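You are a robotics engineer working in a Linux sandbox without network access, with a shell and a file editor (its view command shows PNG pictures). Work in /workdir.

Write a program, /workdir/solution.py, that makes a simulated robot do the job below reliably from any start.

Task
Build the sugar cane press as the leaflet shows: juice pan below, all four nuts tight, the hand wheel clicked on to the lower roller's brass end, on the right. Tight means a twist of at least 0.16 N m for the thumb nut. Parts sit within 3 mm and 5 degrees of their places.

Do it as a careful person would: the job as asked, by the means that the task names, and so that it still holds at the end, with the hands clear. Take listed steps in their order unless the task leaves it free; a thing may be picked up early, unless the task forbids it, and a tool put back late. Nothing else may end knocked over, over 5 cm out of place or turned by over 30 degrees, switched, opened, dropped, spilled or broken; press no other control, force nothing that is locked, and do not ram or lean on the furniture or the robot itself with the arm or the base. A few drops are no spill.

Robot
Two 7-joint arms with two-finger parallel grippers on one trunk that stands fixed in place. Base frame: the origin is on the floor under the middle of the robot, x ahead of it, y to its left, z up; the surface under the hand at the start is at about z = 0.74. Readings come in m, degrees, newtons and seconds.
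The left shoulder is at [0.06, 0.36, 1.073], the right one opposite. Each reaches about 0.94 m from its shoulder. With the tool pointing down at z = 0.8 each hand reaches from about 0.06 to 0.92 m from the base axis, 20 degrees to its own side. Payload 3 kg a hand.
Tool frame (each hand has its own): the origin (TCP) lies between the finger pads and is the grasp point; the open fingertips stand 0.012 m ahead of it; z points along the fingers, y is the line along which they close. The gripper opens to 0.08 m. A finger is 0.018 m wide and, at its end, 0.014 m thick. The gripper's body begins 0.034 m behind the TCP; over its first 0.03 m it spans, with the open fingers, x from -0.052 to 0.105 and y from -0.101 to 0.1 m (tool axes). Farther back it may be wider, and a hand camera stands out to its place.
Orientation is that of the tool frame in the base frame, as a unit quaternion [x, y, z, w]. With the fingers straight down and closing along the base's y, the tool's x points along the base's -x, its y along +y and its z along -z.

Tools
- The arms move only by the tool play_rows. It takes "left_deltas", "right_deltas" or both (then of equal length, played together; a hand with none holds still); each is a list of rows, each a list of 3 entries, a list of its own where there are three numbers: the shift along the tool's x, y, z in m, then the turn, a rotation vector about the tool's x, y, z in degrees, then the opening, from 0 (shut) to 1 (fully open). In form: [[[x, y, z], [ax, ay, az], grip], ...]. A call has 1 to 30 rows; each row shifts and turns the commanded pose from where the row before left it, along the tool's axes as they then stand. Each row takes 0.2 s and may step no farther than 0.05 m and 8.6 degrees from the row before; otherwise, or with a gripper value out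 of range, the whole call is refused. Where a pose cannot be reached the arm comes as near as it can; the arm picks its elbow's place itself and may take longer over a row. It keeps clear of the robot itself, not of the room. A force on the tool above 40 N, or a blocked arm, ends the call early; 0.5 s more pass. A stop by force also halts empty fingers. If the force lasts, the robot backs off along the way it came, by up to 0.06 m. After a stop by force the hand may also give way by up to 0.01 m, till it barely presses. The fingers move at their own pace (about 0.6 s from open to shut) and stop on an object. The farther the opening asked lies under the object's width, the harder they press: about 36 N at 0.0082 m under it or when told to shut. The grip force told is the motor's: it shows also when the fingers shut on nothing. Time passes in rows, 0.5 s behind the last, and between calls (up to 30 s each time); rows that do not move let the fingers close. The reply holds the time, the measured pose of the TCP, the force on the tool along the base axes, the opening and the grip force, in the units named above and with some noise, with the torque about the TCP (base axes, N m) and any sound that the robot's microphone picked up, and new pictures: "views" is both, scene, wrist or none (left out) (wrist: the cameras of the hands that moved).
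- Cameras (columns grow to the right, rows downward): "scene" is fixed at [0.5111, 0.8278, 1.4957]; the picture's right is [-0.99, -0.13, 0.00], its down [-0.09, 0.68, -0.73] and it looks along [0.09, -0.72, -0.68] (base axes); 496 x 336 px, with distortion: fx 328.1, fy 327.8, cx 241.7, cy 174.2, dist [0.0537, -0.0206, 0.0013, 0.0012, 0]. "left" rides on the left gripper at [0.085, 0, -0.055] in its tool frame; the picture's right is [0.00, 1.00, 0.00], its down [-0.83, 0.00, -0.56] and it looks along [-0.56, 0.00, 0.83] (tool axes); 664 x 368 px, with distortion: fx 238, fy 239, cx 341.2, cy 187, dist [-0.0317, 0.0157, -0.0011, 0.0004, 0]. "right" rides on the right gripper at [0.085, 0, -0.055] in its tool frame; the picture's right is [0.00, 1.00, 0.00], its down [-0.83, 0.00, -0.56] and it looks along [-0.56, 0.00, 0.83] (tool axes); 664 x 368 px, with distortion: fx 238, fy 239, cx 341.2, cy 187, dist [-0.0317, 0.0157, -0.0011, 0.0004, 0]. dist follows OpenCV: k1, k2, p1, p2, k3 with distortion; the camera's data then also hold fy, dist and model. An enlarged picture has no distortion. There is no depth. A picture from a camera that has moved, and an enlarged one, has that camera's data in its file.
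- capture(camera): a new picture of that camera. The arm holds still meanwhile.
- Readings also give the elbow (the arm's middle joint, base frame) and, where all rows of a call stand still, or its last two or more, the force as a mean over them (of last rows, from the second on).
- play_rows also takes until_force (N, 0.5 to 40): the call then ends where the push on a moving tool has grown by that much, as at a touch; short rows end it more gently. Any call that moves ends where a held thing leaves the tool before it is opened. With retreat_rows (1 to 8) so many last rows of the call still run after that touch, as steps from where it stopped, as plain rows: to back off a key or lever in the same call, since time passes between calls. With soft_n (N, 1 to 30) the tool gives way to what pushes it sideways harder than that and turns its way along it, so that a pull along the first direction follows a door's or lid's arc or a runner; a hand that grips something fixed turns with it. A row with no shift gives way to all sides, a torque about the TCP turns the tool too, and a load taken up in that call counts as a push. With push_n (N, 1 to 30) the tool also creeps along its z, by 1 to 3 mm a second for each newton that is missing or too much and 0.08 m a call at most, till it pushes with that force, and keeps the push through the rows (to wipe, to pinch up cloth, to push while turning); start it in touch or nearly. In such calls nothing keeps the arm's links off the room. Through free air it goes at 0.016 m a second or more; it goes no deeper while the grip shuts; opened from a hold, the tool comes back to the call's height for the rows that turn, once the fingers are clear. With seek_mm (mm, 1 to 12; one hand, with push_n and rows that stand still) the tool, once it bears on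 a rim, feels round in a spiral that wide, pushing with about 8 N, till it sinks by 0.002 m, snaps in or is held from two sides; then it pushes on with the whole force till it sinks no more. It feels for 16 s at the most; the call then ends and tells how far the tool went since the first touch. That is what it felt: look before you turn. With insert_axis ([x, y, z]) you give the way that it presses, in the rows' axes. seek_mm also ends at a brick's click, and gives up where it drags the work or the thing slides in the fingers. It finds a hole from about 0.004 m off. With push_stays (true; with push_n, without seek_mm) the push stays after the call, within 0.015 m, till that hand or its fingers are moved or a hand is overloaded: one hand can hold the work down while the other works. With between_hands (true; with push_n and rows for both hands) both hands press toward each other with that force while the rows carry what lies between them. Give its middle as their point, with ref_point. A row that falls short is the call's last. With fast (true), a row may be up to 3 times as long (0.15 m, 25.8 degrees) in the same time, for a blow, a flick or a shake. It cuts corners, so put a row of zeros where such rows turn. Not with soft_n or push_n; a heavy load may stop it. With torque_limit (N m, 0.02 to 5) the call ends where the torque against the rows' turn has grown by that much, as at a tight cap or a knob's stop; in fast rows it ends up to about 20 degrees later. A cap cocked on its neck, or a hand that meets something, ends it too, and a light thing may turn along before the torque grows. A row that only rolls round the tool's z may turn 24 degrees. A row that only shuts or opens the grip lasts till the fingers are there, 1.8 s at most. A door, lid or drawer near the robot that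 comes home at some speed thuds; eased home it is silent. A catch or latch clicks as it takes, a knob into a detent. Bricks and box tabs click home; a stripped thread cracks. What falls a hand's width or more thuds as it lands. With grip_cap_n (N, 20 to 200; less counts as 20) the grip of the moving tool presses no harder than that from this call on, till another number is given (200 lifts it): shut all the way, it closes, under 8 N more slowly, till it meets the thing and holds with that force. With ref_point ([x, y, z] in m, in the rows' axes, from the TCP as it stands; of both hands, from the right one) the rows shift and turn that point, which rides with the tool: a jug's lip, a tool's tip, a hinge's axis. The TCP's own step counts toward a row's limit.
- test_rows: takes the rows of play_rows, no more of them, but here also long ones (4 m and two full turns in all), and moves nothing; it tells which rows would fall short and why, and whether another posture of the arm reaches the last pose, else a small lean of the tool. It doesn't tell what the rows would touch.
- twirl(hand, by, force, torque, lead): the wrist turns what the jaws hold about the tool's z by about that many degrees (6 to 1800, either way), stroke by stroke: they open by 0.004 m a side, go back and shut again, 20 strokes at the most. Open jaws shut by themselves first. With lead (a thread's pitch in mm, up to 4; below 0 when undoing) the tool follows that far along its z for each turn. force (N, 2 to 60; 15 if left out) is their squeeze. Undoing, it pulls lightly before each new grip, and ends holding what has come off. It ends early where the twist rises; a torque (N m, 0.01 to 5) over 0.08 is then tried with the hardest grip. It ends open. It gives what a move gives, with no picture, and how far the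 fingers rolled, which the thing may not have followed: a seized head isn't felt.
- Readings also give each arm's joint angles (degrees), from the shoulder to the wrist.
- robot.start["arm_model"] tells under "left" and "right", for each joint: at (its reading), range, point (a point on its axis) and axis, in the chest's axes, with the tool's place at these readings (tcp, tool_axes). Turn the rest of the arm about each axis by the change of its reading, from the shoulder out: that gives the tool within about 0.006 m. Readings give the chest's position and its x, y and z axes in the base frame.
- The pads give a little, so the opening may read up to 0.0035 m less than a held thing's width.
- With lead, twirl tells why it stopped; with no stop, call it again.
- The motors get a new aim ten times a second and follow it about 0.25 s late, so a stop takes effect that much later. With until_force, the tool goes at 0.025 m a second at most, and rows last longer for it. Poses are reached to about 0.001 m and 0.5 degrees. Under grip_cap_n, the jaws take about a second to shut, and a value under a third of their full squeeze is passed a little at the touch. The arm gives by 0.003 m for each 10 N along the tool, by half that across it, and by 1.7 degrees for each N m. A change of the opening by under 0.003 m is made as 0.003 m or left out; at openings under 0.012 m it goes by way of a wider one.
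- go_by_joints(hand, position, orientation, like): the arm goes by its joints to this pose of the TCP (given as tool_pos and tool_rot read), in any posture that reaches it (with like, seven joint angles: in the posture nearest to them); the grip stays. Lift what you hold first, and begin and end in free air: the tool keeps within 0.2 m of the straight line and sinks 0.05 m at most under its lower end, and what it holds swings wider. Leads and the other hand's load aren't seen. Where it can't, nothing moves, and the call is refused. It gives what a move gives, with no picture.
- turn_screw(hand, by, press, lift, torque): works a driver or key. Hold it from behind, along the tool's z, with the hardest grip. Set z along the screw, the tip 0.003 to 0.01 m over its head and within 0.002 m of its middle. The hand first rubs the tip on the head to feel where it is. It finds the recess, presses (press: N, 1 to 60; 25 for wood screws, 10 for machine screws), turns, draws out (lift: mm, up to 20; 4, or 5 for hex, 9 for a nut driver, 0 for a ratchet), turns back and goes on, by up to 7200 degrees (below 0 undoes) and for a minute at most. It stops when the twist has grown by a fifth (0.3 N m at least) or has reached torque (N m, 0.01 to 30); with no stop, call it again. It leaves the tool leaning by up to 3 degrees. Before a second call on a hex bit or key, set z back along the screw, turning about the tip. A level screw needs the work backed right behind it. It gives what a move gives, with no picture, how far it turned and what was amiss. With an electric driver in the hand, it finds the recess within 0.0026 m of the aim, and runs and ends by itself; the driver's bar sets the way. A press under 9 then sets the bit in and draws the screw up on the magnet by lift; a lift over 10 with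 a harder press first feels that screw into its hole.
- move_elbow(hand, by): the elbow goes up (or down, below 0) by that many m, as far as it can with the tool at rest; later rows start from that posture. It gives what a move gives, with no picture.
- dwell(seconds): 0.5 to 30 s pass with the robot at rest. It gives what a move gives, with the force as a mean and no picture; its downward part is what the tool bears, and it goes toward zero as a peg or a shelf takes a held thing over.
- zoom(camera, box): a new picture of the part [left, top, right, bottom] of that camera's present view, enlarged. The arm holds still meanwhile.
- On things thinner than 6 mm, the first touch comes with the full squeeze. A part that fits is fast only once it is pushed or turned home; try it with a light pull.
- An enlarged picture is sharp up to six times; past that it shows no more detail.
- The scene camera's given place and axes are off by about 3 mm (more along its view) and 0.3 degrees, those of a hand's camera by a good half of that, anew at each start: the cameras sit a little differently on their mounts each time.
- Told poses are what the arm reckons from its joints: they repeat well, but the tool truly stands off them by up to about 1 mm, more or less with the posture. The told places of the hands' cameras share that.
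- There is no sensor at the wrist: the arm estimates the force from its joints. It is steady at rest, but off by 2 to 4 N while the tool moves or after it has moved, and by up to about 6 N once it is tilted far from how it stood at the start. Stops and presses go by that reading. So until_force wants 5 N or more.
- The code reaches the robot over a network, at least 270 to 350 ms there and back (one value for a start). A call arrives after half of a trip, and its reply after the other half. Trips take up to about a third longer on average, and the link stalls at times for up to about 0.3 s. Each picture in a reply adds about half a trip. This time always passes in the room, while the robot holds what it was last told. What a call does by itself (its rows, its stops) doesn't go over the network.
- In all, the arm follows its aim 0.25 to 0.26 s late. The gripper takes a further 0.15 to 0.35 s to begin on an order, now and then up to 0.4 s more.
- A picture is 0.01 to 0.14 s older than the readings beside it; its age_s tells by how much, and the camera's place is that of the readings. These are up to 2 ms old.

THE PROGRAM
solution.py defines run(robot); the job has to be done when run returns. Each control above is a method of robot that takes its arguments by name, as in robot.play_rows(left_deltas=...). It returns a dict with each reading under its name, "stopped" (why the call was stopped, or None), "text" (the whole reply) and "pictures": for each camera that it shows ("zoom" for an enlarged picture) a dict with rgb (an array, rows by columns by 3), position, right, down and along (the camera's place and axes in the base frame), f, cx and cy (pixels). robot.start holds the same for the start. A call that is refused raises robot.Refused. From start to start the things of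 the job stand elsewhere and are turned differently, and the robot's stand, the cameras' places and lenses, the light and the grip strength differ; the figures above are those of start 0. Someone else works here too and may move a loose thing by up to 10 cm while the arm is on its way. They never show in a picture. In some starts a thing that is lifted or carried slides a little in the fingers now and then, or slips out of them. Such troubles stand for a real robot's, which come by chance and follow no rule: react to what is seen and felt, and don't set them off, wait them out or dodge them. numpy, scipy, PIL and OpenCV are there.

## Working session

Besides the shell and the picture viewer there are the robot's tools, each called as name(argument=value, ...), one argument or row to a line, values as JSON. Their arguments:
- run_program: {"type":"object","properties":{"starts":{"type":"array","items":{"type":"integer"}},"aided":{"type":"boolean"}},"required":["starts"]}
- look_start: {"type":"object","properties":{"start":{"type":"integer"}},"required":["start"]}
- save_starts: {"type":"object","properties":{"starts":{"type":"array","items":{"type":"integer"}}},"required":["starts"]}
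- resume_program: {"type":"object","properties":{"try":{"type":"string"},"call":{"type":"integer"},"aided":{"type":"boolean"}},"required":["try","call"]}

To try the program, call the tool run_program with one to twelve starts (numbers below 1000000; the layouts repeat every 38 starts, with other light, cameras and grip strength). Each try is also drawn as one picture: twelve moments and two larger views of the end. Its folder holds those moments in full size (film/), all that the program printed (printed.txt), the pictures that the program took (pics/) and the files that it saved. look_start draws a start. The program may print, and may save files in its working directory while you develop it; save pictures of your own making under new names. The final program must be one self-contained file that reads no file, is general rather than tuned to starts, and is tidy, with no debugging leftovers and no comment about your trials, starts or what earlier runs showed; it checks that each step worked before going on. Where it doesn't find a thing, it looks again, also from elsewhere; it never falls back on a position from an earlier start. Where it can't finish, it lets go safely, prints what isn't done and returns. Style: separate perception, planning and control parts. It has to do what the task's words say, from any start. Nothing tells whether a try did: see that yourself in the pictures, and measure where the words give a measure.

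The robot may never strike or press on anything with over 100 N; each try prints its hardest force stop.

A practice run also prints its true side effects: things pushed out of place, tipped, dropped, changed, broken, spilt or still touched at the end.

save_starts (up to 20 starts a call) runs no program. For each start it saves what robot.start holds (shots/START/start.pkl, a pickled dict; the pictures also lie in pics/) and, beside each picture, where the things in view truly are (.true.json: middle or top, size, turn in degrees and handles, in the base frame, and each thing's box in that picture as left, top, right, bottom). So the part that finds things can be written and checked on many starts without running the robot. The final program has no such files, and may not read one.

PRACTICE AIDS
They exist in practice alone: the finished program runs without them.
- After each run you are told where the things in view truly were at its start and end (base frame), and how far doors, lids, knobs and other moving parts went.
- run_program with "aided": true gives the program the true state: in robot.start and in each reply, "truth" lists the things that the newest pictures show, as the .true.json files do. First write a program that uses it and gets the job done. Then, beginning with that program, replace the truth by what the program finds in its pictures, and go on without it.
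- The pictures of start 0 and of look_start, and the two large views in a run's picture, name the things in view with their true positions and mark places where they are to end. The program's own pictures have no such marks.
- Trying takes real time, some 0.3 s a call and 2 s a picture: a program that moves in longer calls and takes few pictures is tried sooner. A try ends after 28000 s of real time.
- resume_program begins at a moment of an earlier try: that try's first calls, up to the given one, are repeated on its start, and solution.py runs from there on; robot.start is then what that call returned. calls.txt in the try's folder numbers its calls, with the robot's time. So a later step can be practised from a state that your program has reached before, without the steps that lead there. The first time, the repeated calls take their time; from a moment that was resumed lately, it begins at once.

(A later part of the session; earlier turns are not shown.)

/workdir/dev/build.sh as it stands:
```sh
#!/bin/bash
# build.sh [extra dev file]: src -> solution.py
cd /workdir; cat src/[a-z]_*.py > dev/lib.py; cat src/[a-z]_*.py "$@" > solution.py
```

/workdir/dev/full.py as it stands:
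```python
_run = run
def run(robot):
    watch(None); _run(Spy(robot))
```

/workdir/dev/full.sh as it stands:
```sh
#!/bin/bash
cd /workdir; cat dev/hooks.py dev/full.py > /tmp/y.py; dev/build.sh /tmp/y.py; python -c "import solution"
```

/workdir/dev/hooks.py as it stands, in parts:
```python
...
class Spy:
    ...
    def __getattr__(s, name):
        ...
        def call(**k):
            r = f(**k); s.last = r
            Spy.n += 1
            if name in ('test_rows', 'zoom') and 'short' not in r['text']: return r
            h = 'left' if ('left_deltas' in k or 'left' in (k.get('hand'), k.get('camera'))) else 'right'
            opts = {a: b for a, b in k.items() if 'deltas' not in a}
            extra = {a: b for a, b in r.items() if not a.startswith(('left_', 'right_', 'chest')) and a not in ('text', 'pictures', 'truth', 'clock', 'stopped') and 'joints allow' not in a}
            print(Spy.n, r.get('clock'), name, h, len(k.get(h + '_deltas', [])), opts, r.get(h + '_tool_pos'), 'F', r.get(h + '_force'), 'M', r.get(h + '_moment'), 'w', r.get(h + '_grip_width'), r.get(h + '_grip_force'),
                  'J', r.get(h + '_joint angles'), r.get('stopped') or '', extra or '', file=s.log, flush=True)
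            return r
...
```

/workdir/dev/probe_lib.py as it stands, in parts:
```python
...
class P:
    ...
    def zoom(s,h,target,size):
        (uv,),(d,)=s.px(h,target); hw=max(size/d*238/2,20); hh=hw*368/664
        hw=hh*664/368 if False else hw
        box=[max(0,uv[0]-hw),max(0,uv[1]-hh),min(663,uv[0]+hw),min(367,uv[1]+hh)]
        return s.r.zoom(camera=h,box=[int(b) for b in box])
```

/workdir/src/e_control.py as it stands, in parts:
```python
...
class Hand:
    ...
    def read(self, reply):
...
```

run_program(
  starts=[41,45,47,52,38,59],
  aided=true,
)

```text
start 41: the program crashed; ended at 10 s after 5 calls; force stops 0; side effects: none; picture: runs/027_start41/film.png
truly, at the start (base frame, m): juice pan middle [0.634, -0.285, 0.755], turned -53.0 degrees; bottom bearing middle [0.572, 0.362, 0.751], turned -160.0 degrees; bottom bearing middle [0.463, 0.421, 0.751], turned 1.0 degrees; spacer bearing middle [0.554, 0.116, 0.765], turned -6.0 degrees; spacer bearing middle [0.451, 0.254, 0.765], turned -17.0 degrees; clamp bearing middle [0.472, 0.15, 0.756], turned -46.0 degrees; clamp bearing middle [0.569, -0.138, 0.756], turned -31.0 degrees; drive roller middle [0.678, 0.369, 0.77], turned 161.0 degrees; plain roller middle [0.758, 0.356, 0.77], turned 161.0 degrees; thumb nut middle [0.493, 0.024, 0.748], turned 148.0 degrees; thumb nut middle [0.48, -0.132, 0.748], turned -157.0 degrees; thumb nut middle [0.519, -0.06, 0.748], turned -44.0 degrees; thumb nut middle [0.508, -0.225, 0.748], turned -175.0 degrees; hand wheel middle [0.753, -0.111, 0.805], turned 113.0 degrees; wheel holder middle [0.752, -0.107, 0.757], turned -67.0 degrees
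truly, at the end (base frame, m): juice pan middle [0.634, -0.285, 0.755], turned -53.0 degrees; bottom bearing middle [0.572, 0.362, 0.751], turned -160.0 degrees; bottom bearing middle [0.463, 0.421, 0.751], turned 1.0 degrees; spacer bearing middle [0.554, 0.116, 0.765], turned -6.0 degrees; spacer bearing middle [0.451, 0.254, 0.765], turned -17.0 degrees; clamp bearing middle [0.472, 0.15, 0.756], turned -46.0 degrees; clamp bearing middle [0.569, -0.138, 0.756], turned -31.0 degrees; drive roller middle [0.678, 0.369, 0.77], turned 161.0 degrees; plain roller middle [0.758, 0.356, 0.77], turned 161.0 degrees; thumb nut middle [0.493, 0.024, 0.748], turned 148.0 degrees; thumb nut middle [0.48, -0.132, 0.748], turned -157.0 degrees; thumb nut middle [0.519, -0.06, 0.748], turned -44.0 degrees; thumb nut middle [0.508, -0.225, 0.748], turned -175.0 degrees; hand wheel middle [0.753, -0.111, 0.805], turned 113.0 degrees; wheel holder middle [0.752, -0.107, 0.757], turned -67.0 degrees
Traceback (most recent call last):
  File "solution.py", line 1822, in run
    watch(None); _run(Spy(robot))
                 ~~~~^^^^^^^^^^^^
  File "solution.py", line 1727, in run
    job.survey()
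    ~~~~~~~~~~^^
  File "solution.py", line 1790, in g
    r = f(*a, **k)
  File "solution.py", line 1485, in survey
    self.find_frame()
    ~~~~~~~~~~~~~~~^^
  File "solution.py", line 1450, in find_frame
    finds = search(hand.view(), [FRAME]) if self.go_to_any(hand, viewpoints((x, y, TABLE), 0.47)) else []
                   ~~~~~~~~~^^
  File "solution.py", line 1394, in view
    picture = self.read(self.robot.zoom(camera=self.side, box=[int(limit) for limit in limits]))["pictures"]["zoom"]
              ~~~~~~~~~^^^^^^^^^^^^^^^^^^^^^^^^^^^^^^^^^^^^^^^^^^^^^^^^^^^^^^^^^^^^^^^^^^^^^^^^^
  File "solution.py", line 1303, in read
    self.pose = shift(*reply[self.side + "_tool_pos"])
                       ~~~~~^^^^^^^^^^^^^^^^^^^^^^^^^
KeyError: 'left_tool_pos'

start 45: the program crashed; ended at 11 s after 5 calls; force stops 0; side effects: none; picture: runs/027_start45/film.png
truly, at the start (base frame, m): juice pan middle [0.7, -0.244, 0.755], turned -97.0 degrees; bottom bearing middle [0.498, 0.323, 0.751], turned 151.0 degrees; bottom bearing middle [0.477, 0.553, 0.751], turned -29.0 degrees; spacer bearing middle [0.6, 0.256, 0.765], turned 69.0 degrees; spacer bearing middle [0.516, -0.118, 0.765], turned 19.0 degrees; clamp bearing middle [0.474, 0.208, 0.756], turned -105.0 degrees; clamp bearing middle [0.489, 0.095, 0.756], turned -121.0 degrees; drive roller middle [0.622, 0.413, 0.77], turned 162.0 degrees; plain roller middle [0.702, 0.4, 0.77], turned 162.0 degrees; thumb nut middle [0.525, -0.011, 0.748], turned 105.0 degrees; thumb nut middle [0.452, -0.01, 0.748], turned 116.0 degrees; thumb nut middle [0.453, -0.095, 0.748], turned -171.0 degrees; thumb nut middle [0.56, -0.27, 0.748], turned -32.0 degrees; hand wheel middle [0.666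, -0.018, 0.805], turned 103.0 degrees; roller rest middle [0.662, 0.414, 0.748], turned -108.0 degrees; wheel holder middle [0.665, -0.014, 0.757], turned -77.0 degrees
truly, at the end (base frame, m): juice pan middle [0.7, -0.244, 0.755], turned -97.0 degrees; bottom bearing middle [0.498, 0.323, 0.751], turned 151.0 degrees; bottom bearing middle [0.477, 0.553, 0.751], turned -29.0 degrees; spacer bearing middle [0.6, 0.256, 0.765], turned 69.0 degrees; spacer bearing middle [0.516, -0.118, 0.765], turned 19.0 degrees; clamp bearing middle [0.474, 0.208, 0.756], turned -105.0 degrees; clamp bearing middle [0.489, 0.095, 0.756], turned -121.0 degrees; drive roller middle [0.622, 0.413, 0.77], turned 162.0 degrees; plain roller middle [0.702, 0.4, 0.77], turned 162.0 degrees; thumb nut middle [0.525, -0.011, 0.748], turned 105.0 degrees; thumb nut middle [0.452, -0.01, 0.748], turned 116.0 degrees; thumb nut middle [0.453, -0.095, 0.748], turned -171.0 degrees; thumb nut middle [0.56, -0.27, 0.748], turned -32.0 degrees; hand wheel middle [0.666, -0.018, 0.805], turned 103.0 degrees; wheel holder middle [0.665, -0.014, 0.757], turned -77.0 degrees
Traceback (most recent call last):
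  File "solution.py", line 1822, in run
    watch(None); _run(Spy(robot))
                 ~~~~^^^^^^^^^^^^
  File "solution.py", line 1727, in run
    job.survey()
    ~~~~~~~~~~^^
  File "solution.py", line 1790, in g
    r = f(*a, **k)
  File "solution.py", line 1485, in survey
    self.find_frame()
    ~~~~~~~~~~~~~~~^^
  File "solution.py", line 1450, in find_frame
    finds = search(hand.view(), [FRAME]) if self.go_to_any(hand, viewpoints((x, y, TABLE), 0.47)) else []
                   ~~~~~~~~~^^
  File "solution.py", line 1394, in view
    picture = self.read(self.robot.zoom(camera=self.side, box=[int(limit) for limit in limits]))["pictures"]["zoom"]
              ~~~~~~~~~^^^^^^^^^^^^^^^^^^^^^^^^^^^^^^^^^^^^^^^^^^^^^^^^^^^^^^^^^^^^^^^^^^^^^^^^^
  File "solution.py", line 1303, in read
    self.pose = shift(*reply[self.side + "_tool_pos"])
                       ~~~~~^^^^^^^^^^^^^^^^^^^^^^^^^
KeyError: 'left_tool_pos'

start 47: the program crashed; ended at 10 s after 5 calls; force stops 0; side effects: none; picture: runs/027_start47/film.png
truly, at the start (base frame, m): juice pan middle [0.674, -0.274, 0.755], turned 47.0 degrees; bottom bearing middle [0.784, 0.233, 0.751], turned 113.0 degrees; bottom bearing middle [0.482, 0.506, 0.751], turned -18.0 degrees; spacer bearing middle [0.526, 0.16, 0.765], turned -94.0 degrees; spacer bearing middle [0.455, 0.268, 0.765], turned -134.0 degrees; clamp bearing middle [0.786, 0.018, 0.756], turned -6.0 degrees; clamp bearing middle [0.496, 0.039, 0.756], turned -102.0 degrees; drive roller middle [0.671, 0.365, 0.77], turned 180.0 degrees; plain roller middle [0.751, 0.377, 0.77], turned 180.0 degrees; thumb nut middle [0.492, -0.013, 0.748], turned -84.0 degrees; thumb nut middle [0.444, 0.093, 0.748],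 turned -55.0 degrees; thumb nut middle [0.441, -0.12, 0.748], turned -1.0 degrees; thumb nut middle [0.443, -0.187, 0.748], turned 46.0 degrees; hand wheel middle [0.607, -0.081, 0.805], turned 64.0 degrees; wheel holder middle [0.609, -0.077, 0.757], turned -116.0 degrees
truly, at the end (base frame, m): juice pan middle [0.674, -0.274, 0.755], turned 47.0 degrees; bottom bearing middle [0.784, 0.233, 0.751], turned 113.0 degrees; bottom bearing middle [0.482, 0.506, 0.751], turned -18.0 degrees; spacer bearing middle [0.526, 0.16, 0.765], turned -94.0 degrees; spacer bearing middle [0.455, 0.268, 0.765], turned -134.0 degrees; clamp bearing middle [0.786, 0.018, 0.756], turned -6.0 degrees; clamp bearing middle [0.496, 0.039, 0.756], turned -102.0 degrees; drive roller middle [0.671, 0.365, 0.77], turned 180.0 degrees; plain roller middle [0.751, 0.377, 0.77], turned 180.0 degrees; thumb nut middle [0.492, -0.013, 0.748], turned -84.0 degrees; thumb nut middle [0.444, 0.093, 0.748], turned -55.0 degrees; thumb nut middle [0.441, -0.12, 0.748], turned -1.0 degrees; thumb nut middle [0.443, -0.187, 0.748], turned 46.0 degrees; hand wheel middle [0.607, -0.081, 0.805], turned 64.0 degrees; wheel holder middle [0.609, -0.077, 0.757], turned -116.0 degrees
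Traceback (most recent call last):
  File "solution.py", line 1822, in run
    watch(None); _run(Spy(robot))
                 ~~~~^^^^^^^^^^^^
  File "solution.py", line 1727, in run
    job.survey()
    ~~~~~~~~~~^^
  File "solution.py", line 1790, in g
    r = f(*a, **k)
  File "solution.py", line 1485, in survey
    self.find_frame()
    ~~~~~~~~~~~~~~~^^
  File "solution.py", line 1450, in find_frame
    finds = search(hand.view(), [FRAME]) if self.go_to_any(hand, viewpoints((x, y, TABLE), 0.47)) else []
                   ~~~~~~~~~^^
  File "solution.py", line 1394, in view
    picture = self.read(self.robot.zoom(camera=self.side, box=[int(limit) for limit in limits]))["pictures"]["zoom"]
              ~~~~~~~~~^^^^^^^^^^^^^^^^^^^^^^^^^^^^^^^^^^^^^^^^^^^^^^^^^^^^^^^^^^^^^^^^^^^^^^^^^
  File "solution.py", line 1303, in read
    self.pose = shift(*reply[self.side + "_tool_pos"])
                       ~~~~~^^^^^^^^^^^^^^^^^^^^^^^^^
KeyError: 'left_tool_pos'

start 52: the program crashed; ended at 9 s after 5 calls; force stops 0; side effects: none; picture: runs/027_start52/film.png
truly, at the start (base frame, m): juice pan middle [0.668, -0.423, 0.755], turned 42.0 degrees; bottom bearing middle [0.541, 0.334, 0.751], turned 120.0 degrees; bottom bearing middle [0.604, 0.213, 0.751], turned -35.0 degrees; spacer bearing middle [0.528, 0.047, 0.765], turned -97.0 degrees; spacer bearing middle [0.555, -0.156, 0.765], turned 136.0 degrees; clamp bearing middle [0.486, 0.191, 0.756], turned 175.0 degrees; clamp bearing middle [0.531, -0.054, 0.756], turned -111.0 degrees; drive roller middle [0.704, 0.197, 0.77], turned 178.0 degrees; plain roller middle [0.785, 0.207, 0.77], turned 178.0 degrees; thumb nut middle [0.493, -0.242, 0.748], turned 108.0 degrees; thumb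 nut middle [0.564, -0.275, 0.748], turned -148.0 degrees; thumb nut middle [0.502, -0.312, 0.748], turned 57.0 degrees; thumb nut middle [0.493, -0.399, 0.748], turned -118.0 degrees; hand wheel middle [0.68, -0.22, 0.805], turned 96.0 degrees; roller rest middle [0.743, 0.209, 0.748], turned -92.0 degrees
truly, at the end (base frame, m): juice pan middle [0.668, -0.423, 0.755], turned 42.0 degrees; bottom bearing middle [0.541, 0.334, 0.751], turned 120.0 degrees; bottom bearing middle [0.604, 0.213, 0.751], turned -35.0 degrees; spacer bearing middle [0.528, 0.047, 0.765], turned -97.0 degrees; spacer bearing middle [0.555, -0.156, 0.765], turned 136.0 degrees; clamp bearing middle [0.486, 0.191, 0.756], turned 175.0 degrees; clamp bearing middle [0.531, -0.054, 0.756], turned -111.0 degrees; drive roller middle [0.704, 0.197, 0.77], turned 178.0 degrees; plain roller middle [0.785, 0.207, 0.77], turned 178.0 degrees; thumb nut middle [0.493, -0.242, 0.748], turned 108.0 degrees; thumb nut middle [0.564, -0.275, 0.748], turned -148.0 degrees; thumb nut middle [0.502, -0.312, 0.748], turned 57.0 degrees; thumb nut middle [0.493, -0.399, 0.748], turned -118.0 degrees; hand wheel middle [0.68, -0.22, 0.805], turned 96.0 degrees; roller rest middle [0.743, 0.209, 0.748], turned -92.0 degrees
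Traceback (most recent call last):
  File "solution.py", line 1822, in run
    watch(None); _run(Spy(robot))
                 ~~~~^^^^^^^^^^^^
  File "solution.py", line 1727, in run
    job.survey()
    ~~~~~~~~~~^^
  File "solution.py", line 1790, in g
    r = f(*a, **k)
  File "solution.py", line 1485, in survey
    self.find_frame()
    ~~~~~~~~~~~~~~~^^
  File "solution.py", line 1450, in find_frame
    finds = search(hand.view(), [FRAME]) if self.go_to_any(hand, viewpoints((x, y, TABLE), 0.47)) else []
                   ~~~~~~~~~^^
  File "solution.py", line 1394, in view
    picture = self.read(self.robot.zoom(camera=self.side, box=[int(limit) for limit in limits]))["pictures"]["zoom"]
              ~~~~~~~~~^^^^^^^^^^^^^^^^^^^^^^^^^^^^^^^^^^^^^^^^^^^^^^^^^^^^^^^^^^^^^^^^^^^^^^^^^
  File "solution.py", line 1303, in read
    self.pose = shift(*reply[self.side + "_tool_pos"])
                       ~~~~~^^^^^^^^^^^^^^^^^^^^^^^^^
KeyError: 'left_tool_pos'

start 38: the program crashed; ended at 10 s after 5 calls; force stops 0; side effects: none; picture: runs/027_start38/film.png
truly, at the start (base frame, m): juice pan middle [0.738, -0.286, 0.755], turned 87.0 degrees; bottom bearing middle [0.53, 0.339, 0.751], turned 8.0 degrees; bottom bearing middle [0.607, 0.463, 0.751], turned 43.0 degrees; spacer bearing middle [0.548, 0.247, 0.765], turned 96.0 degrees; spacer bearing middle [0.611, 0.352, 0.765], turned 100.0 degrees; clamp bearing middle [0.539, 0.15, 0.756], turned 153.0 degrees; clamp bearing middle [0.558, -0.095, 0.756], turned 110.0 degrees; drive roller middle [0.734, 0.241, 0.77], turned 157.0 degrees; plain roller middle [0.812, 0.221, 0.77], turned 157.0 degrees; thumb nut middle [0.514, -0.03, 0.748], turned 162.0 degrees; thumb nut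 middle [0.663, -0.112, 0.748], turned -61.0 degrees; thumb nut middle [0.559, -0.201, 0.748], turned 154.0 degrees; thumb nut middle [0.664, -0.178, 0.748], turned -177.0 degrees; hand wheel middle [0.799, -0.146, 0.805], turned 105.0 degrees; roller rest middle [0.774, 0.238, 0.748], turned -113.0 degrees
truly, at the end (base frame, m): juice pan middle [0.738, -0.286, 0.755], turned 87.0 degrees; bottom bearing middle [0.53, 0.339, 0.751], turned 8.0 degrees; bottom bearing middle [0.607, 0.463, 0.751], turned 43.0 degrees; spacer bearing middle [0.548, 0.247, 0.765], turned 96.0 degrees; spacer bearing middle [0.611, 0.352, 0.765], turned 100.0 degrees; clamp bearing middle [0.539, 0.15, 0.756], turned 153.0 degrees; clamp bearing middle [0.558, -0.095, 0.756], turned 110.0 degrees; drive roller middle [0.734, 0.241, 0.77], turned 157.0 degrees; plain roller middle [0.812, 0.221, 0.77], turned 157.0 degrees; thumb nut middle [0.514, -0.03, 0.748], turned 162.0 degrees; thumb nut middle [0.663, -0.112, 0.748], turned -61.0 degrees; thumb nut middle [0.559, -0.201, 0.748], turned 154.0 degrees; thumb nut middle [0.664, -0.178, 0.748], turned -177.0 degrees; hand wheel middle [0.799, -0.146, 0.805], turned 105.0 degrees; roller rest middle [0.774, 0.238, 0.748], turned -113.0 degrees
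Traceback (most recent call last):
  File "solution.py", line 1822, in run
    watch(None); _run(Spy(robot))
                 ~~~~^^^^^^^^^^^^
  File "solution.py", line 1727, in run
    job.survey()
    ~~~~~~~~~~^^
  File "solution.py", line 1790, in g
    r = f(*a, **k)
  File "solution.py", line 1485, in survey
    self.find_frame()
    ~~~~~~~~~~~~~~~^^
  File "solution.py", line 1450, in find_frame
    finds = search(hand.view(), [FRAME]) if self.go_to_any(hand, viewpoints((x, y, TABLE), 0.47)) else []
                   ~~~~~~~~~^^
  File "solution.py", line 1394, in view
    picture = self.read(self.robot.zoom(camera=self.side, box=[int(limit) for limit in limits]))["pictures"]["zoom"]
              ~~~~~~~~~^^^^^^^^^^^^^^^^^^^^^^^^^^^^^^^^^^^^^^^^^^^^^^^^^^^^^^^^^^^^^^^^^^^^^^^^^
  File "solution.py", line 1303, in read
    self.pose = shift(*reply[self.side + "_tool_pos"])
                       ~~~~~^^^^^^^^^^^^^^^^^^^^^^^^^
KeyError: 'left_tool_pos'

start 59: the program crashed; ended at 10 s after 5 calls; force stops 0; side effects: none; picture: runs/027_start59/film.png
truly, at the start (base frame, m): juice pan middle [0.625, -0.252, 0.755], turned 60.0 degrees; bottom bearing middle [0.554, 0.533, 0.751], turned -132.0 degrees; bottom bearing middle [0.486, 0.375, 0.751], turned 132.0 degrees; spacer bearing middle [0.495, 0.272, 0.765], turned 14.0 degrees; spacer bearing middle [0.438, 0.098, 0.765], turned -175.0 degrees; clamp bearing middle [0.499, -0.031, 0.756], turned 82.0 degrees; clamp bearing middle [0.769, 0.235, 0.756], turned 22.0 degrees; drive roller middle [0.632, 0.364, 0.77], turned -176.0 degrees; plain roller middle [0.711, 0.384, 0.77], turned -176.0 degrees; thumb nut middle [0.705, -0.01, 0.748], turned -167.0 degrees; thumb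 nut middle [0.59, -0.063, 0.748], turned 71.0 degrees; thumb nut middle [0.566, -0.131, 0.748], turned 98.0 degrees; thumb nut middle [0.474, -0.199, 0.748], turned 102.0 degrees; hand wheel middle [0.696, -0.104, 0.805], turned 107.0 degrees; wheel holder middle [0.695, -0.1, 0.757], turned -73.0 degrees; roller rest middle [0.669, 0.38, 0.748], turned -85.0 degrees
truly, at the end (base frame, m): juice pan middle [0.625, -0.252, 0.755], turned 60.0 degrees; bottom bearing middle [0.554, 0.533, 0.751], turned -132.0 degrees; bottom bearing middle [0.486, 0.375, 0.751], turned 132.0 degrees; spacer bearing middle [0.495, 0.272, 0.765], turned 14.0 degrees; spacer bearing middle [0.438, 0.098, 0.765], turned -175.0 degrees; clamp bearing middle [0.499, -0.031, 0.756], turned 82.0 degrees; clamp bearing middle [0.769, 0.235, 0.756], turned 22.0 degrees; drive roller middle [0.632, 0.364, 0.77], turned -176.0 degrees; plain roller middle [0.711, 0.384, 0.77], turned -176.0 degrees; thumb nut middle [0.705, -0.01, 0.748], turned -167.0 degrees; thumb nut middle [0.59, -0.063, 0.748], turned 71.0 degrees; thumb nut middle [0.566, -0.131, 0.748], turned 98.0 degrees; thumb nut middle [0.474, -0.199, 0.748], turned 102.0 degrees; hand wheel middle [0.696, -0.104, 0.805], turned 107.0 degrees; wheel holder middle [0.695, -0.1, 0.757], turned -73.0 degrees; leaflet middle [0.926, 0.085, 0.873], turned -94.0 degrees
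Traceback (most recent call last):
  File "solution.py", line 1822, in run
    watch(None); _run(Spy(robot))
                 ~~~~^^^^^^^^^^^^
  File "solution.py", line 1727, in run
    job.survey()
    ~~~~~~~~~~^^
  File "solution.py", line 1790, in g
    r = f(*a, **k)
  File "solution.py", line 1485, in survey
    self.find_frame()
    ~~~~~~~~~~~~~~~^^
  File "solution.py", line 1450, in find_frame
    finds = search(hand.view(), [FRAME]) if self.go_to_any(hand, viewpoints((x, y, TABLE), 0.47)) else []
                   ~~~~~~~~~^^
  File "solution.py", line 1394, in view
    picture = self.read(self.robot.zoom(camera=self.side, box=[int(limit) for limit in limits]))["pictures"]["zoom"]
              ~~~~~~~~~^^^^^^^^^^^^^^^^^^^^^^^^^^^^^^^^^^^^^^^^^^^^^^^^^^^^^^^^^^^^^^^^^^^^^^^^^
  File "solution.py", line 1303, in read
    self.pose = shift(*reply[self.side + "_tool_pos"])
                       ~~~~~^^^^^^^^^^^^^^^^^^^^^^^^^
KeyError: 'left_tool_pos'
```

```bash
cd /workdir; python - <<'E'
p='src/e_control.py'; s=open(p).read()
s=s.replace('''self.read(self.robot.zoom(camera=self.side, box=[int(limit) for limit in limits]))["pictures"]["zoom"]''','''self.robot.zoom(camera=self.side, box=[int(limit) for limit in limits])["pictures"]["zoom"]''')
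open(p,'w').write(s)
p='dev/hooks.py'; s=open(p).read()
s=s.replace("r = f(**k); s.last = r\n","r = f(**k); s.last = r if name != 'test_rows' else s.last\n")
open(p,'w').write(s)
E
dev/full.sh
```

```text
(no output)
```

run_program(
  starts=[41,45,47,52],
  aided=true,
)

```text
start 41: the program ran to its end; ended at 1281 s after 329 calls; force stops 0; side effects: none; picture: runs/028_start41/film.png
truly, at the start (base frame, m): juice pan middle [0.634, -0.285, 0.755], turned -53.0 degrees; bottom bearing middle [0.572, 0.362, 0.751], turned -160.0 degrees; bottom bearing middle [0.463, 0.421, 0.751], turned 1.0 degrees; spacer bearing middle [0.554, 0.116, 0.765], turned -6.0 degrees; spacer bearing middle [0.451, 0.254, 0.765], turned -17.0 degrees; clamp bearing middle [0.472, 0.15, 0.756], turned -46.0 degrees; clamp bearing middle [0.569, -0.138, 0.756], turned -31.0 degrees; drive roller middle [0.678, 0.369, 0.77], turned 161.0 degrees; plain roller middle [0.758, 0.356, 0.77], turned 161.0 degrees; thumb nut middle [0.493, 0.024, 0.748], turned 148.0 degrees; thumb nut middle [0.48, -0.132, 0.748], turned -157.0 degrees; thumb nut middle [0.519, -0.06, 0.748], turned -44.0 degrees; thumb nut middle [0.508, -0.225, 0.748], turned -175.0 degrees; hand wheel middle [0.753, -0.111, 0.805], turned 113.0 degrees; wheel holder middle [0.752, -0.107, 0.757], turned -67.0 degrees
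truly, at the end (base frame, m): juice pan middle [0.656, 0.09, 0.767], turned 90.0 degrees; bottom bearing middle [0.658, 0.153, 0.821], turned -90.0 degrees; bottom bearing middle [0.658, 0.027, 0.821], turned 90.0 degrees; spacer bearing middle [0.658, 0.153, 0.857], turned 90.0 degrees; spacer bearing middle [0.658, 0.027, 0.857], turned -90.0 degrees; clamp bearing middle [0.657, 0.152, 0.898], turned -90.0 degrees; clamp bearing middle [0.658, 0.027, 0.898], turned -90.0 degrees; drive roller middle [0.657, 0.077, 0.832], turned -180.0 degrees; plain roller middle [0.658, 0.09, 0.882], turned 180.0 degrees; thumb nut middle [0.627, 0.152, 0.923], turned 157.0 degrees; thumb nut middle [0.687, 0.152, 0.923], turned -126.0 degrees; thumb nut middle [0.687, 0.028, 0.923], turned -21.0 degrees; thumb nut middle [0.627, 0.028, 0.923], turned -157.0 degrees; hand wheel middle [0.658, -0.007, 0.831], turned 4.0 degrees; clay lid middle [0.562, 0.74, 0.757], turned -90.0 degrees
The press is built.

start 45: the program ran to its end; ended at 114 s after 58 calls; force stops 0; side effects: none; picture: runs/028_start45/film.png
truly, at the start (base frame, m): juice pan middle [0.7, -0.244, 0.755], turned -97.0 degrees; bottom bearing middle [0.498, 0.323, 0.751], turned 151.0 degrees; bottom bearing middle [0.477, 0.553, 0.751], turned -29.0 degrees; spacer bearing middle [0.6, 0.256, 0.765], turned 69.0 degrees; spacer bearing middle [0.516, -0.118, 0.765], turned 19.0 degrees; clamp bearing middle [0.474, 0.208, 0.756], turned -105.0 degrees; clamp bearing middle [0.489, 0.095, 0.756], turned -121.0 degrees; drive roller middle [0.622, 0.413, 0.77], turned 162.0 degrees; plain roller middle [0.702, 0.4, 0.77], turned 162.0 degrees; thumb nut middle [0.525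, -0.011, 0.748], turned 105.0 degrees; thumb nut middle [0.452, -0.01, 0.748], turned 116.0 degrees; thumb nut middle [0.453, -0.095, 0.748], turned -171.0 degrees; thumb nut middle [0.56, -0.27, 0.748], turned -32.0 degrees; hand wheel middle [0.666, -0.018, 0.805], turned 103.0 degrees; roller rest middle [0.662, 0.414, 0.748], turned -108.0 degrees; wheel holder middle [0.665, -0.014, 0.757], turned -77.0 degrees
truly, at the end (base frame, m): juice pan middle [0.645, -0.14, 0.755], turned -95.0 degrees; bottom bearing middle [0.498, 0.323, 0.751], turned 151.0 degrees; bottom bearing middle [0.477, 0.553, 0.751], turned -29.0 degrees; spacer bearing middle [0.6, 0.256, 0.765], turned 69.0 degrees; spacer bearing middle [0.516, -0.118, 0.765], turned 19.0 degrees; clamp bearing middle [0.474, 0.208, 0.756], turned -105.0 degrees; clamp bearing middle [0.489, 0.095, 0.756], turned -121.0 degrees; drive roller middle [0.622, 0.413, 0.77], turned 162.0 degrees; plain roller middle [0.702, 0.4, 0.77], turned 162.0 degrees; thumb nut middle [0.525, -0.011, 0.748], turned 105.0 degrees; thumb nut middle [0.56, -0.27, 0.748], turned -32.0 degrees; hand wheel middle [0.666, -0.018, 0.805], turned 103.0 degrees; wheel holder middle [0.665, -0.014, 0.757], turned -77.0 degrees
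Trying again: the right hand did not get through: stopped in row 10 (right hand): the held thing left the tool; the commanded pose is now the measured one.
Stopped: the juice pan slipped out of the fingers.
Not fitted: juice pan, bottom bearing, bottom bearing, drive roller, spacer bearing, spacer bearing, plain roller, clamp bearing, clamp bearing, thumb nut, thumb nut, thumb nut, thumb nut, hand wheel

start 47: the program ran to its end; ended at 162 s after 80 calls; force stops 0; side effects: none; picture: runs/028_start47/film.png
truly, at the start (base frame, m): juice pan middle [0.674, -0.274, 0.755], turned 47.0 degrees; bottom bearing middle [0.784, 0.233, 0.751], turned 113.0 degrees; bottom bearing middle [0.482, 0.506, 0.751], turned -18.0 degrees; spacer bearing middle [0.526, 0.16, 0.765], turned -94.0 degrees; spacer bearing middle [0.455, 0.268, 0.765], turned -134.0 degrees; clamp bearing middle [0.786, 0.018, 0.756], turned -6.0 degrees; clamp bearing middle [0.496, 0.039, 0.756], turned -102.0 degrees; drive roller middle [0.671, 0.365, 0.77], turned 180.0 degrees; plain roller middle [0.751, 0.377, 0.77], turned 180.0 degrees; thumb nut middle [0.492, -0.013, 0.748], turned -84.0 degrees; thumb nut middle [0.444, 0.093, 0.748], turned -55.0 degrees; thumb nut middle [0.441, -0.12, 0.748], turned -1.0 degrees; thumb nut middle [0.443, -0.187, 0.748], turned 46.0 degrees; hand wheel middle [0.607, -0.081, 0.805], turned 64.0 degrees; wheel holder middle [0.609, -0.077, 0.757], turned -116.0 degrees
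truly, at the end (base frame, m): juice pan middle [0.656, 0.091, 0.767], turned 90.0 degrees; bottom bearing middle [0.784, 0.233, 0.751], turned 113.0 degrees; bottom bearing middle [0.657, 0.027, 0.821], turned 90.0 degrees; spacer bearing middle [0.526, 0.16, 0.765], turned -94.0 degrees; spacer bearing middle [0.455, 0.268, 0.765], turned -134.0 degrees; clamp bearing middle [0.786, 0.018, 0.756], turned -6.0 degrees; clamp bearing middle [0.496, 0.039, 0.756], turned -102.0 degrees; drive roller middle [0.671, 0.365, 0.77], turned 180.0 degrees; plain roller middle [0.751, 0.377, 0.77], turned 180.0 degrees; thumb nut middle [0.492, -0.013, 0.748], turned -84.0 degrees; thumb nut middle [0.444, 0.093, 0.748], turned -55.0 degrees; thumb nut middle [0.441, -0.12, 0.748], turned -1.0 degrees; thumb nut middle [0.443, -0.187, 0.748], turned 46.0 degrees; hand wheel middle [0.607, -0.081, 0.805], turned 64.0 degrees; clay lid middle [0.562, 0.74, 0.757], turned -90.0 degrees
There is no way to get a bottom bearing to its seat.
Not fitted: bottom bearing, drive roller, spacer bearing, spacer bearing, plain roller, clamp bearing, clamp bearing, thumb nut, thumb nut, thumb nut, thumb nut, hand wheel

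start 52: the program ran to its end; ended at 1372 s after 399 calls; force stops 0; side effects: none; picture: runs/028_start52/film.png
truly, at the start (base frame, m): juice pan middle [0.668, -0.423, 0.755], turned 42.0 degrees; bottom bearing middle [0.541, 0.334, 0.751], turned 120.0 degrees; bottom bearing middle [0.604, 0.213, 0.751], turned -35.0 degrees; spacer bearing middle [0.528, 0.047, 0.765], turned -97.0 degrees; spacer bearing middle [0.555, -0.156, 0.765], turned 136.0 degrees; clamp bearing middle [0.486, 0.191, 0.756], turned 175.0 degrees; clamp bearing middle [0.531, -0.054, 0.756], turned -111.0 degrees; drive roller middle [0.704, 0.197, 0.77], turned 178.0 degrees; plain roller middle [0.785, 0.207, 0.77], turned 178.0 degrees; thumb nut middle [0.493, -0.242, 0.748], turned 108.0 degrees; thumb nut middle [0.564, -0.275, 0.748], turned -148.0 degrees; thumb nut middle [0.502, -0.312, 0.748], turned 57.0 degrees; thumb nut middle [0.493, -0.399, 0.748], turned -118.0 degrees; hand wheel middle [0.68, -0.22, 0.805], turned 96.0 degrees; roller rest middle [0.743, 0.209, 0.748], turned -92.0 degrees
truly, at the end (base frame, m): juice pan middle [0.707, -0.059, 0.767], turned 90.0 degrees; bottom bearing middle [0.708, -0.123, 0.821], turned -90.0 degrees; bottom bearing middle [0.651, 0.166, 0.751], turned 3.0 degrees; spacer bearing middle [0.708, -0.122, 0.857], turned -90.0 degrees; spacer bearing middle [0.707, 0.003, 0.844], turned 90.0 degrees; clamp bearing middle [0.707, 0.002, 0.886], turned 90.0 degrees; clamp bearing middle [0.706, -0.122, 0.898], turned -90.0 degrees; drive roller middle [0.708, -0.071, 0.827], turned -152.0 degrees; plain roller middle [0.707, -0.058, 0.876], turned -27.0 degrees; thumb nut middle [0.737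, 0.002, 0.923], turned 137.0 degrees; thumb nut middle [0.737, -0.122, 0.923], turned -127.0 degrees; thumb nut middle [0.677, -0.122, 0.923], turned 71.0 degrees; thumb nut middle [0.677, 0.002, 0.923], turned -88.0 degrees; hand wheel middle [0.532, 0.184, 0.755], turned -90.0 degrees; clay lid middle [0.522, 0.66, 0.757], turned -90.0 degrees; clay lid middle [0.612, 0.59, 0.757], turned -90.0 degrees
Trying again: no free way for the right hand.
Trying again: the hand wheel does not go on to the brass end.
Trying again: the hand wheel is not where it was.
There is no way to get a hand wheel to its seat.
Not fitted: hand wheel
```

```bash
cd /workdir; cat /tmp/plan_all.txt; grep -h '^#' runs/028_start45/log.txt | cut -c1-330 | tail -n +3; tail -n 16 runs/028_start45/log.txt | cut -c1-330
```

```text
 0 ju:r2/0 bo:l4/0v60 bo:l5/40 dr:l2/0 sp:l2/0 sp:l2/0 pl:l2/0 cl:l1/0 cl:l2/0 th:r2/0 th:l2/0 th:l2/0 th:r2/0 ha:r3/40  7
 1 ju:r2/0 bo:r3/0v60 bo:l3/0v60 dr:l2/0 sp:l2/0 sp:l3/0 pl:l2/0 cl:r2/0 CLA:---- th:l2/0 th:l2/0 th:l2/0 th:l2/0 ha:r3/40  10
 2 ju:r2/0 bo:l3/0v60 bo:l3/0v60 dr:l2/0 sp:l2/0 sp:l4/12 pl:l2/0 cl:l1/0 cl:l2/0 th:r2/0 th:l2/0 th:l2/0 th:l2/0 HAN:----  7
 3 [spa>l]ju:r2/0 bo:l5/0v60 bo:l5/40 dr:l2/0 sp:r2/0 sp:l2/0 pl:l2/0 cl:l1/0 cl:l2/0 th:l2/0 th:l2/0 th:l2/0 th:l2/0 ha:r3/40  19
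 4 ju:r2/0 [bot>l]bo:l4/0v60 [bot>l]bo:l4/0v60 dr:l2/0 sp:l2/0 sp:l2/0 pl:l2/0 cl:r2/0 CLA:---- th:r2/0 th:l2/0 th:l2/0 th:r2/0 ha:r2/40  13
 5 ju:r2/0 bo:l5/40 [spa>l]bo:l3/0v60 dr:l2/6 sp:r2/0 sp:l3/0 pl:l4/12 cl:r2/0 cl:r3/12 th:r2/0 th:l3/0 th:r2/0 th:r3/0 ha:r2/40  9
 6 ju:l2/0 bo:l5/40 bo:l5/0v60 dr:l2/0 sp:r2/0 [spa>l!b]sp:r2/0 pl:l2/0 cl:r2/0 cl:r2/0 th:r2/0!a th:l2/0 th:l2/0 th:l2/0 ha:r3/40  10
 7 ju:r2/0 bo:l4/0v60 [bot>l]bo:l4/0v60 dr:l2/0 sp:l2/0 sp:r4/25 pl:l2/0 cl:l2/0 cl:l2/12 th:l2/0 th:l2/0 th:l2/0 th:l4/5 ha:r3/40  8
 8 ju:r2/0 bo:l5/0v60 bo:l4/40 dr:l2/0 sp:r2/0 sp:l3/0 pl:l2/0 cl:r2/0 CLA:---- th:r2/0 th:l2/0 th:l2/0 th:l2/0 ha:l2/40  10
 9 ju:r2/0 bo:l4/0v60 [pla>l]bo:l3/0v60 dr:l2/0 sp:l2/0 sp:r3/0 pl:l2/0 cl:l2/0 cl:r4/12 th:r2/0 th:l2/0 th:l2/0 th:l2/0 ha:r3/40  10
10 JUI:---- [bot>l]bo:l5/40 bo:l4/0v60 dr:l2/6 sp:l3/12 sp:l2/0 PLA:---- cl:l2/0 cl:l2/0 th:l6/10 th:l3/0 th:l2/0 th:l3/0 HAN:----  17
11 ju:r2/0 bo:r5/40 BOT:---- dr:l2/0 sp:l2/0 sp:r2/0 pl:l3/0 cl:l1/0 cl:l2/12 th:l2/0 th:l2/0 th:l2/0 th:r3/0 ha:r2/40  7
12 ju:r2/0 bo:r3/0v60 [bot>l]bo:r3/0v60 dr:l2/0 sp:l2/0 SPA:---- pl:l2/0 cl:l2/0 cl:l2/12 th:l2/0 th:l2/0 th:l2/0 th:l2/0 ha:r3/40  10
13 ju:l2/0 bo:r4/0v60 bo:l4/0v60 dr:l2/0 sp:l2/0 sp:r2/0 pl:l2/0 cl:r2/0 CLA:---- th:l2/0 th:l2/0 th:l2/0 th:l2/0 ha:r3/40  9
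14 ju:r2/0 bo:r5/40 [bot>l]bo:l4/0v60 dr:l2/6 sp:r2/0 sp:l4/12 pl:l2/6 cl:r2/0 cl:r1/0 th:r2/0 th:l2/0 th:r3/0 th:r3/0 ha:r2/40  6
15 ju:r2/0 bo:l5/0v60 [spa>r]bo:r4/0v60 dr:l2/0 sp:r2/0 sp:r2/0!a pl:l3/0!P cl:l2/0 cl:r2/0 th:l2/0 th:l2/0 th:l2/0 th:l2/0 ha:r3/40  9
16 ju:r2/0 bo:l4/0v60 [spa>l]bo:l4/0v60 dr:l2/0 sp:l2/0 sp:l3/0 pl:l2/0 cl:r2/0 cl:l2/0 th:l2/0 th:l2/0 th:l2/0 th:l3/0 ha:r3/40  7
17 ju:r2/0 bo:r3/0v60 [bot>l]bo:r3/0v60 dr:r2/0 sp:l2/0 sp:l2/0 pl:l2/0 cl:l1/0 CLA:---- th:l2/0 th:l2/0 th:l2/0 th:r2/0 ha:r2/40  12
18 ju:r2/0 bo:l5/40 bo:l4/0v60 dr:l3/6 sp:r2/0 sp:l3/0 pl:l3/18 cl:r2/0 cl:r2/0 th:r2/0 th:r5/5!B th:r2/0 th:r2/0 ha:r2/40  9
19 ju:r2/0 bo:r3/0v60 bo:l6/40 dr:l2/0 sp:r3/0 sp:l3/25 pl:l2/0 cl:r2/0 cl:r2/0 th:r2/0 th:l2/0 th:r3/0 th:r3/0 ha:r3/40  9
20 ju:r2/0 [bot>l]bo:r4/0v60 [bot>l!A]bo:l3/0v60 dr:l2/6 sp:r2/0 sp:r2/0 pl:l2/6 cl:r2/0 cl:l2/0 th:r2/0 th:r2/0 th:r2/0 THU:---- ha:r2/40  26
21 ju:l2/0 bo:l4/0v60 bo:l4/0v60 dr:l2/0 sp:r2/0 sp:l3/0 pl:l2/0 cl:l1/0 cl:l4/25 th:l2/0 th:l2/0 th:l2/0 THU:---- ha:r3/40  18
22 ju:r2/0 bo:r4/40 [bot>l!A]bo:l4/0v60 dr:l2/0 sp:l2/0 sp:l2/0 pl:l2/0 cl:l2/0 CLA:---- th:l2/0 th:l2/0 th:l2/0 th:l2/0 ha:r3/40  11
23 ju:r2/0 bo:l4/0v60 [bot>l]bo:r4/0v60 dr:l2/0 sp:l3/0 sp:l3/25 pl:l2/0 cl:r2/0 cl:r3/12 th:r2/0 th:l2/0 th:l2/0 th:l2/0 ha:r3/40  10
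24 ju:r2/0 [bot>l!A]bo:l4/0v60 [bot>l]bo:l3/0v60 dr:l2/0 sp:l2/0 sp:l2/0 pl:l2/0 cl:l2/12 cl:l2/0 th:l2/0 th:l2/0 th:l2/0 th:l2/0 ha:r3/40  11
25 ju:r2/0 bo:r4/0v60 bo:l5/40 dr:l3/6 sp:r2/0 sp:l3/0 pl:l2/18 cl:r2/0 cl:r2/0 th:r2/0 th:l4/5 th:r2/0 th:r2/0 ha:r2/40  6
26 ju:r2/0 [bot>r]bo:r4/0v60 [bot>r]bo:r4/0v60 dr:l2/0 sp:l2/0 sp:l2/0 pl:l2/0 cl:r2/0 cl:l3/12 th:l2/0 th:l2/0 th:l2/0 th:r2/0 ha:r2/40  18
27 ju:r2/0 bo:r3/0v60 bo:l4/0v60 dr:l2/0 sp:l2/0 sp:r4/40 pl:l2/0 cl:r2/0 cl:l2/0 th:r2/0 th:l2/0 th:l2/0 th:r3/0 ha:r2/40  24
28 ju:r3/0 bo:r3/0v60 bo:l5/0v60 dr:l2/0 sp:r2/0 sp:r4/25 pl:l2/0 cl:l2/0 cl:r2/0 th:r2/0 th:l2/0 th:l2/0 th:l2/0 ha:r3/40  9
29 ju:r2/0 bo:r3/0v60 bo:l5/40 dr:l2/0 sp:l2/0 sp:l3/12 pl:l2/0 cl:l1/0 cl:l1/0 th:l2/0 th:l2/0 th:l2/0 th:r3/0 ha:r2/40  8
30 ju:r3/0 bo:r3/0v60 bo:r4/40 dr:l2/0 sp:l2/0 sp:l3/0 pl:l2/0 cl:l1/0 cl:l3/12 th:l2/0 th:l2/0 th:l2/0 th:r3/0 ha:r2/40  6
31 ju:r2/0 bo:l4/0v60 bo:l4/0v60 dr:l2/0 sp:l2/0 sp:l2/0 pl:l2/0 cl:l1/0 cl:l1/0 th:r2/0 th:l2/0 th:r2/0 th:r2/0 ha:r2/40  5
32 ju:r2/0 bo:r4/0v60 bo:l4/0v60 dr:l2/0 sp:l3/0 sp:l3/25 pl:l2/0 cl:r2/0 CLA:---- th:l2/0 th:l2/0 th:l2/0 th:l2/0 ha:r3/40  9
33 [spa>r]ju:r2/0 bo:l4/0v60 bo:l4/0v60 dr:l2/0 sp:l2/0 sp:l2/0 pl:l2/0 cl:r2/0 cl:r2/0!a!b th:r2/0 th:l2/0 th:r2/0 th:r3/0 ha:r2/40  11
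34 ju:r2/0 bo:r5/40!B BOT:---- dr:l2/6 sp:r2/0 sp:l2/0 pl:l2/12 cl:r2/0 [cla>r]cl:l2/0 th:r3/0 th:l3/0 th:r2/0 th:r3/0 ha:r2/40  10
35 ju:r2/0 bo:l3/0v60 bo:l4/0v60 dr:l2/0 sp:l2/0 sp:l3/0 pl:l2/0 cl:l2/0 cl:l2/0 th:l2/0 th:l2/0 th:l2/0 th:r3/0 ha:r2/40  6
36 ju:r2/0 bo:l3/0v60 bo:l3/0v60 dr:l2/0 sp:l2/0 sp:l2/0 pl:l2/0 cl:l1/0 cl:l2/0 th:l2/0 th:l2/0 th:r2/0 th:r4/5 ha:r2/40  7
37 ju:r2/0 bo:l4/0v60 [dri>l]bo:l4/0v60 dr:l1/0 sp:l2/0 sp:l2/0 pl:l2/0 cl:l1/0 cl:l1/0 th:l2/0 th:l2/0 th:r2/0 th:r6/10 ha:r2/40  10
# 43 survey [('han', 0.665, -0.018, 0.86), ('thu', 0.56, -0.271, 0.83), ('jui', 0.7, -0.245, 0.81), ('thu', 0.526, -0.013, 0.81), ('spa', 0.601, 0.254, 0.78), ('thu', 0.453, -0.097, 0.77), ('pla', 0.703, 0.4, 0.76), ('thu', 0.452, -0.012, 0.74), ('bot', 0.498, 0.323, 0.73), ('spa', 0.516, -0.12, 0.63), ('cla', 0.488, 0.093, 0.62
# 43 take right juice pan [ 0.6999 -0.2451  0.755 ] to [0.6568 0.139  0.7664] 0.2 1.2
# 50 held juice pan [-0.4  1.1 -0.2]mm [0.04 0.01 0.07]deg {'grey': 1.0} 0.0028 true [([0.8, 0.2, -0.1], -98.0, 0)]
# 53 RECOVER <run_path>.Trouble: the right hand did not get through: stopped in row 10 (right hand): the held thing left the tool; the commanded pose is now the measured one
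# 37 cal right [-1.1  0.2 -2.5]mm [ 0.2  -0.22  0.1 ]deg [656.8 138.9 739.4]mm [-0.24 -0.07  0.08]deg {'green': 0.7537619699042407, 'grey': 0.7697063369397218}
39 70.2 play_rows right 24 {} [0.6341, 0.0388, 1.0641] F [-1.0, 1.3, -2.2] M [0.28, -0.26, 0.02] w 0.08 0.1 J [25.7, 18.2, 12.6, 101.6, -26.7, 43.9, -126.3]  
42 74.1 play_rows right 9 {} [0.5543, -0.1912, 1.0646] F [-1.5, 2.1, -1.4] M [-0.05, -0.08, -0.07] w 0.08 0.2 J [15.2, -12.6, 4.5, 141.5, -14.1, 29.1, -149.2]  
# 43 survey [('han', 0.665, -0.018, 0.86), ('thu', 0.56, -0.271, 0.83), ('jui', 0.7, -0.245, 0.81), ('thu', 0.526, -0.013, 0.81), ('spa', 0.601, 0.254, 0.78), ('thu', 0.453, -0.097, 0.77), ('pla', 0.703, 0.4, 0.76), ('thu', 0.452, -0.012, 0.74), ('bot', 0.498, 0.323, 0.73), ('spa', 0.516, -0.12, 0.63), ('cla', 0.488, 0.093, 0.62
# 43 take right juice pan [ 0.6999 -0.2451  0.755 ] to [0.6568 0.139  0.7664] 0.2 1.2
45 92.8 play_rows right 15 {} [0.6269, -0.2362, 0.8364] F [-0.8, 1.0, 0.1] M [0.01, -0.12, 0.14] w 0.0137 0.1 J [15.6, 26.3, -3.2, 120.6, 2.7, 33.2, -72.0]  
47 94.6 play_rows right 1 {} [0.6265, -0.2339, 0.8067] F [-0.8, 1.2, 0.8] M [-0.05, -0.12, 0.01] w 0.0137 0.1 J [15.4, 30.0, -2.7, 120.1, 2.7, 30.0, -72.0]  
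48 97.4 play_rows right 9 {'until_force': 7.0} [0.6259, -0.2331, 0.7615] F [-1.3, 0.3, 0.5] M [0.08, -0.25, 0.17] w 0.0137 0.0 J [14.8, 36.1, -2.0, 118.5, 2.9, 25.5, -72.1]  
49 98.8 play_rows right 1 {} [0.626, -0.2331, 0.7618] F [-1.0, 0.2, 1.0] M [0.15, -0.3, 0.2] w 0.0028 36.3 J [14.8, 36.1, -2.0, 118.5, 2.8, 25.5, -72.1]  
# 50 held juice pan [-0.4  1.1 -0.2]mm [0.04 0.01 0.07]deg {'grey': 1.0} 0.0028 true [([0.8, 0.2, -0.1], -98.0, 0)]
51 101.3 play_rows right 4 {} [0.6255, -0.234, 0.836] F [-0.7, 1.8, -2.9] M [0.0, -0.12, -0.04] w 0.0028 36.2 J [14.8, 26.2, -2.2, 120.8, 1.8, 33.3, -71.4]  
53 104.5 play_rows right 17 {} [0.6104, -0.0987, 0.9635] F [0.0, 1.1, 1.0] M [0.13, -0.12, 0.02] w 0.0 27.7 J [25.5, 17.2, 0.0, 112.3, -0.4, 50.5, -59.7] stopped in row 10 (right hand): the held thing left the tool; the commanded pose is now the measured one {'heard': 'thud', 'stopped in row 10 (right hand)': 'the held thing lef
# 53 RECOVER <run_path>.Trouble: the right hand did not get through: stopped in row 10 (right hand): the held thing left the tool; the commanded pose is now the measured one
54 105.8 play_rows right 2 {} [0.6102, -0.0988, 1.0231] F [0.3, 0.6, -0.3] M [0.17, -0.09, 0.23] w 0.0 27.9 J [25.0, 12.9, 0.5, 109.0, -0.3, 58.0, -59.8]  
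56 112.1 play_rows right 24 {} [0.4963, -0.3921, 0.8367] F [0.2, 2.0, -1.2] M [-0.05, 0.12, 0.13] w 0.0 27.9 J [17.7, 10.1, -20.2, 149.2, 9.8, 21.4, 78.7]  
58 114.1 play_rows right 3 {} [0.4963, -0.392, 0.8367] F [0.3, 2.0, -0.9] M [-0.09, 0.12, 0.19] w 0.0 28.1 J [17.8, 10.1, -20.3, 149.2, 9.6, 21.5, 78.7]  
```

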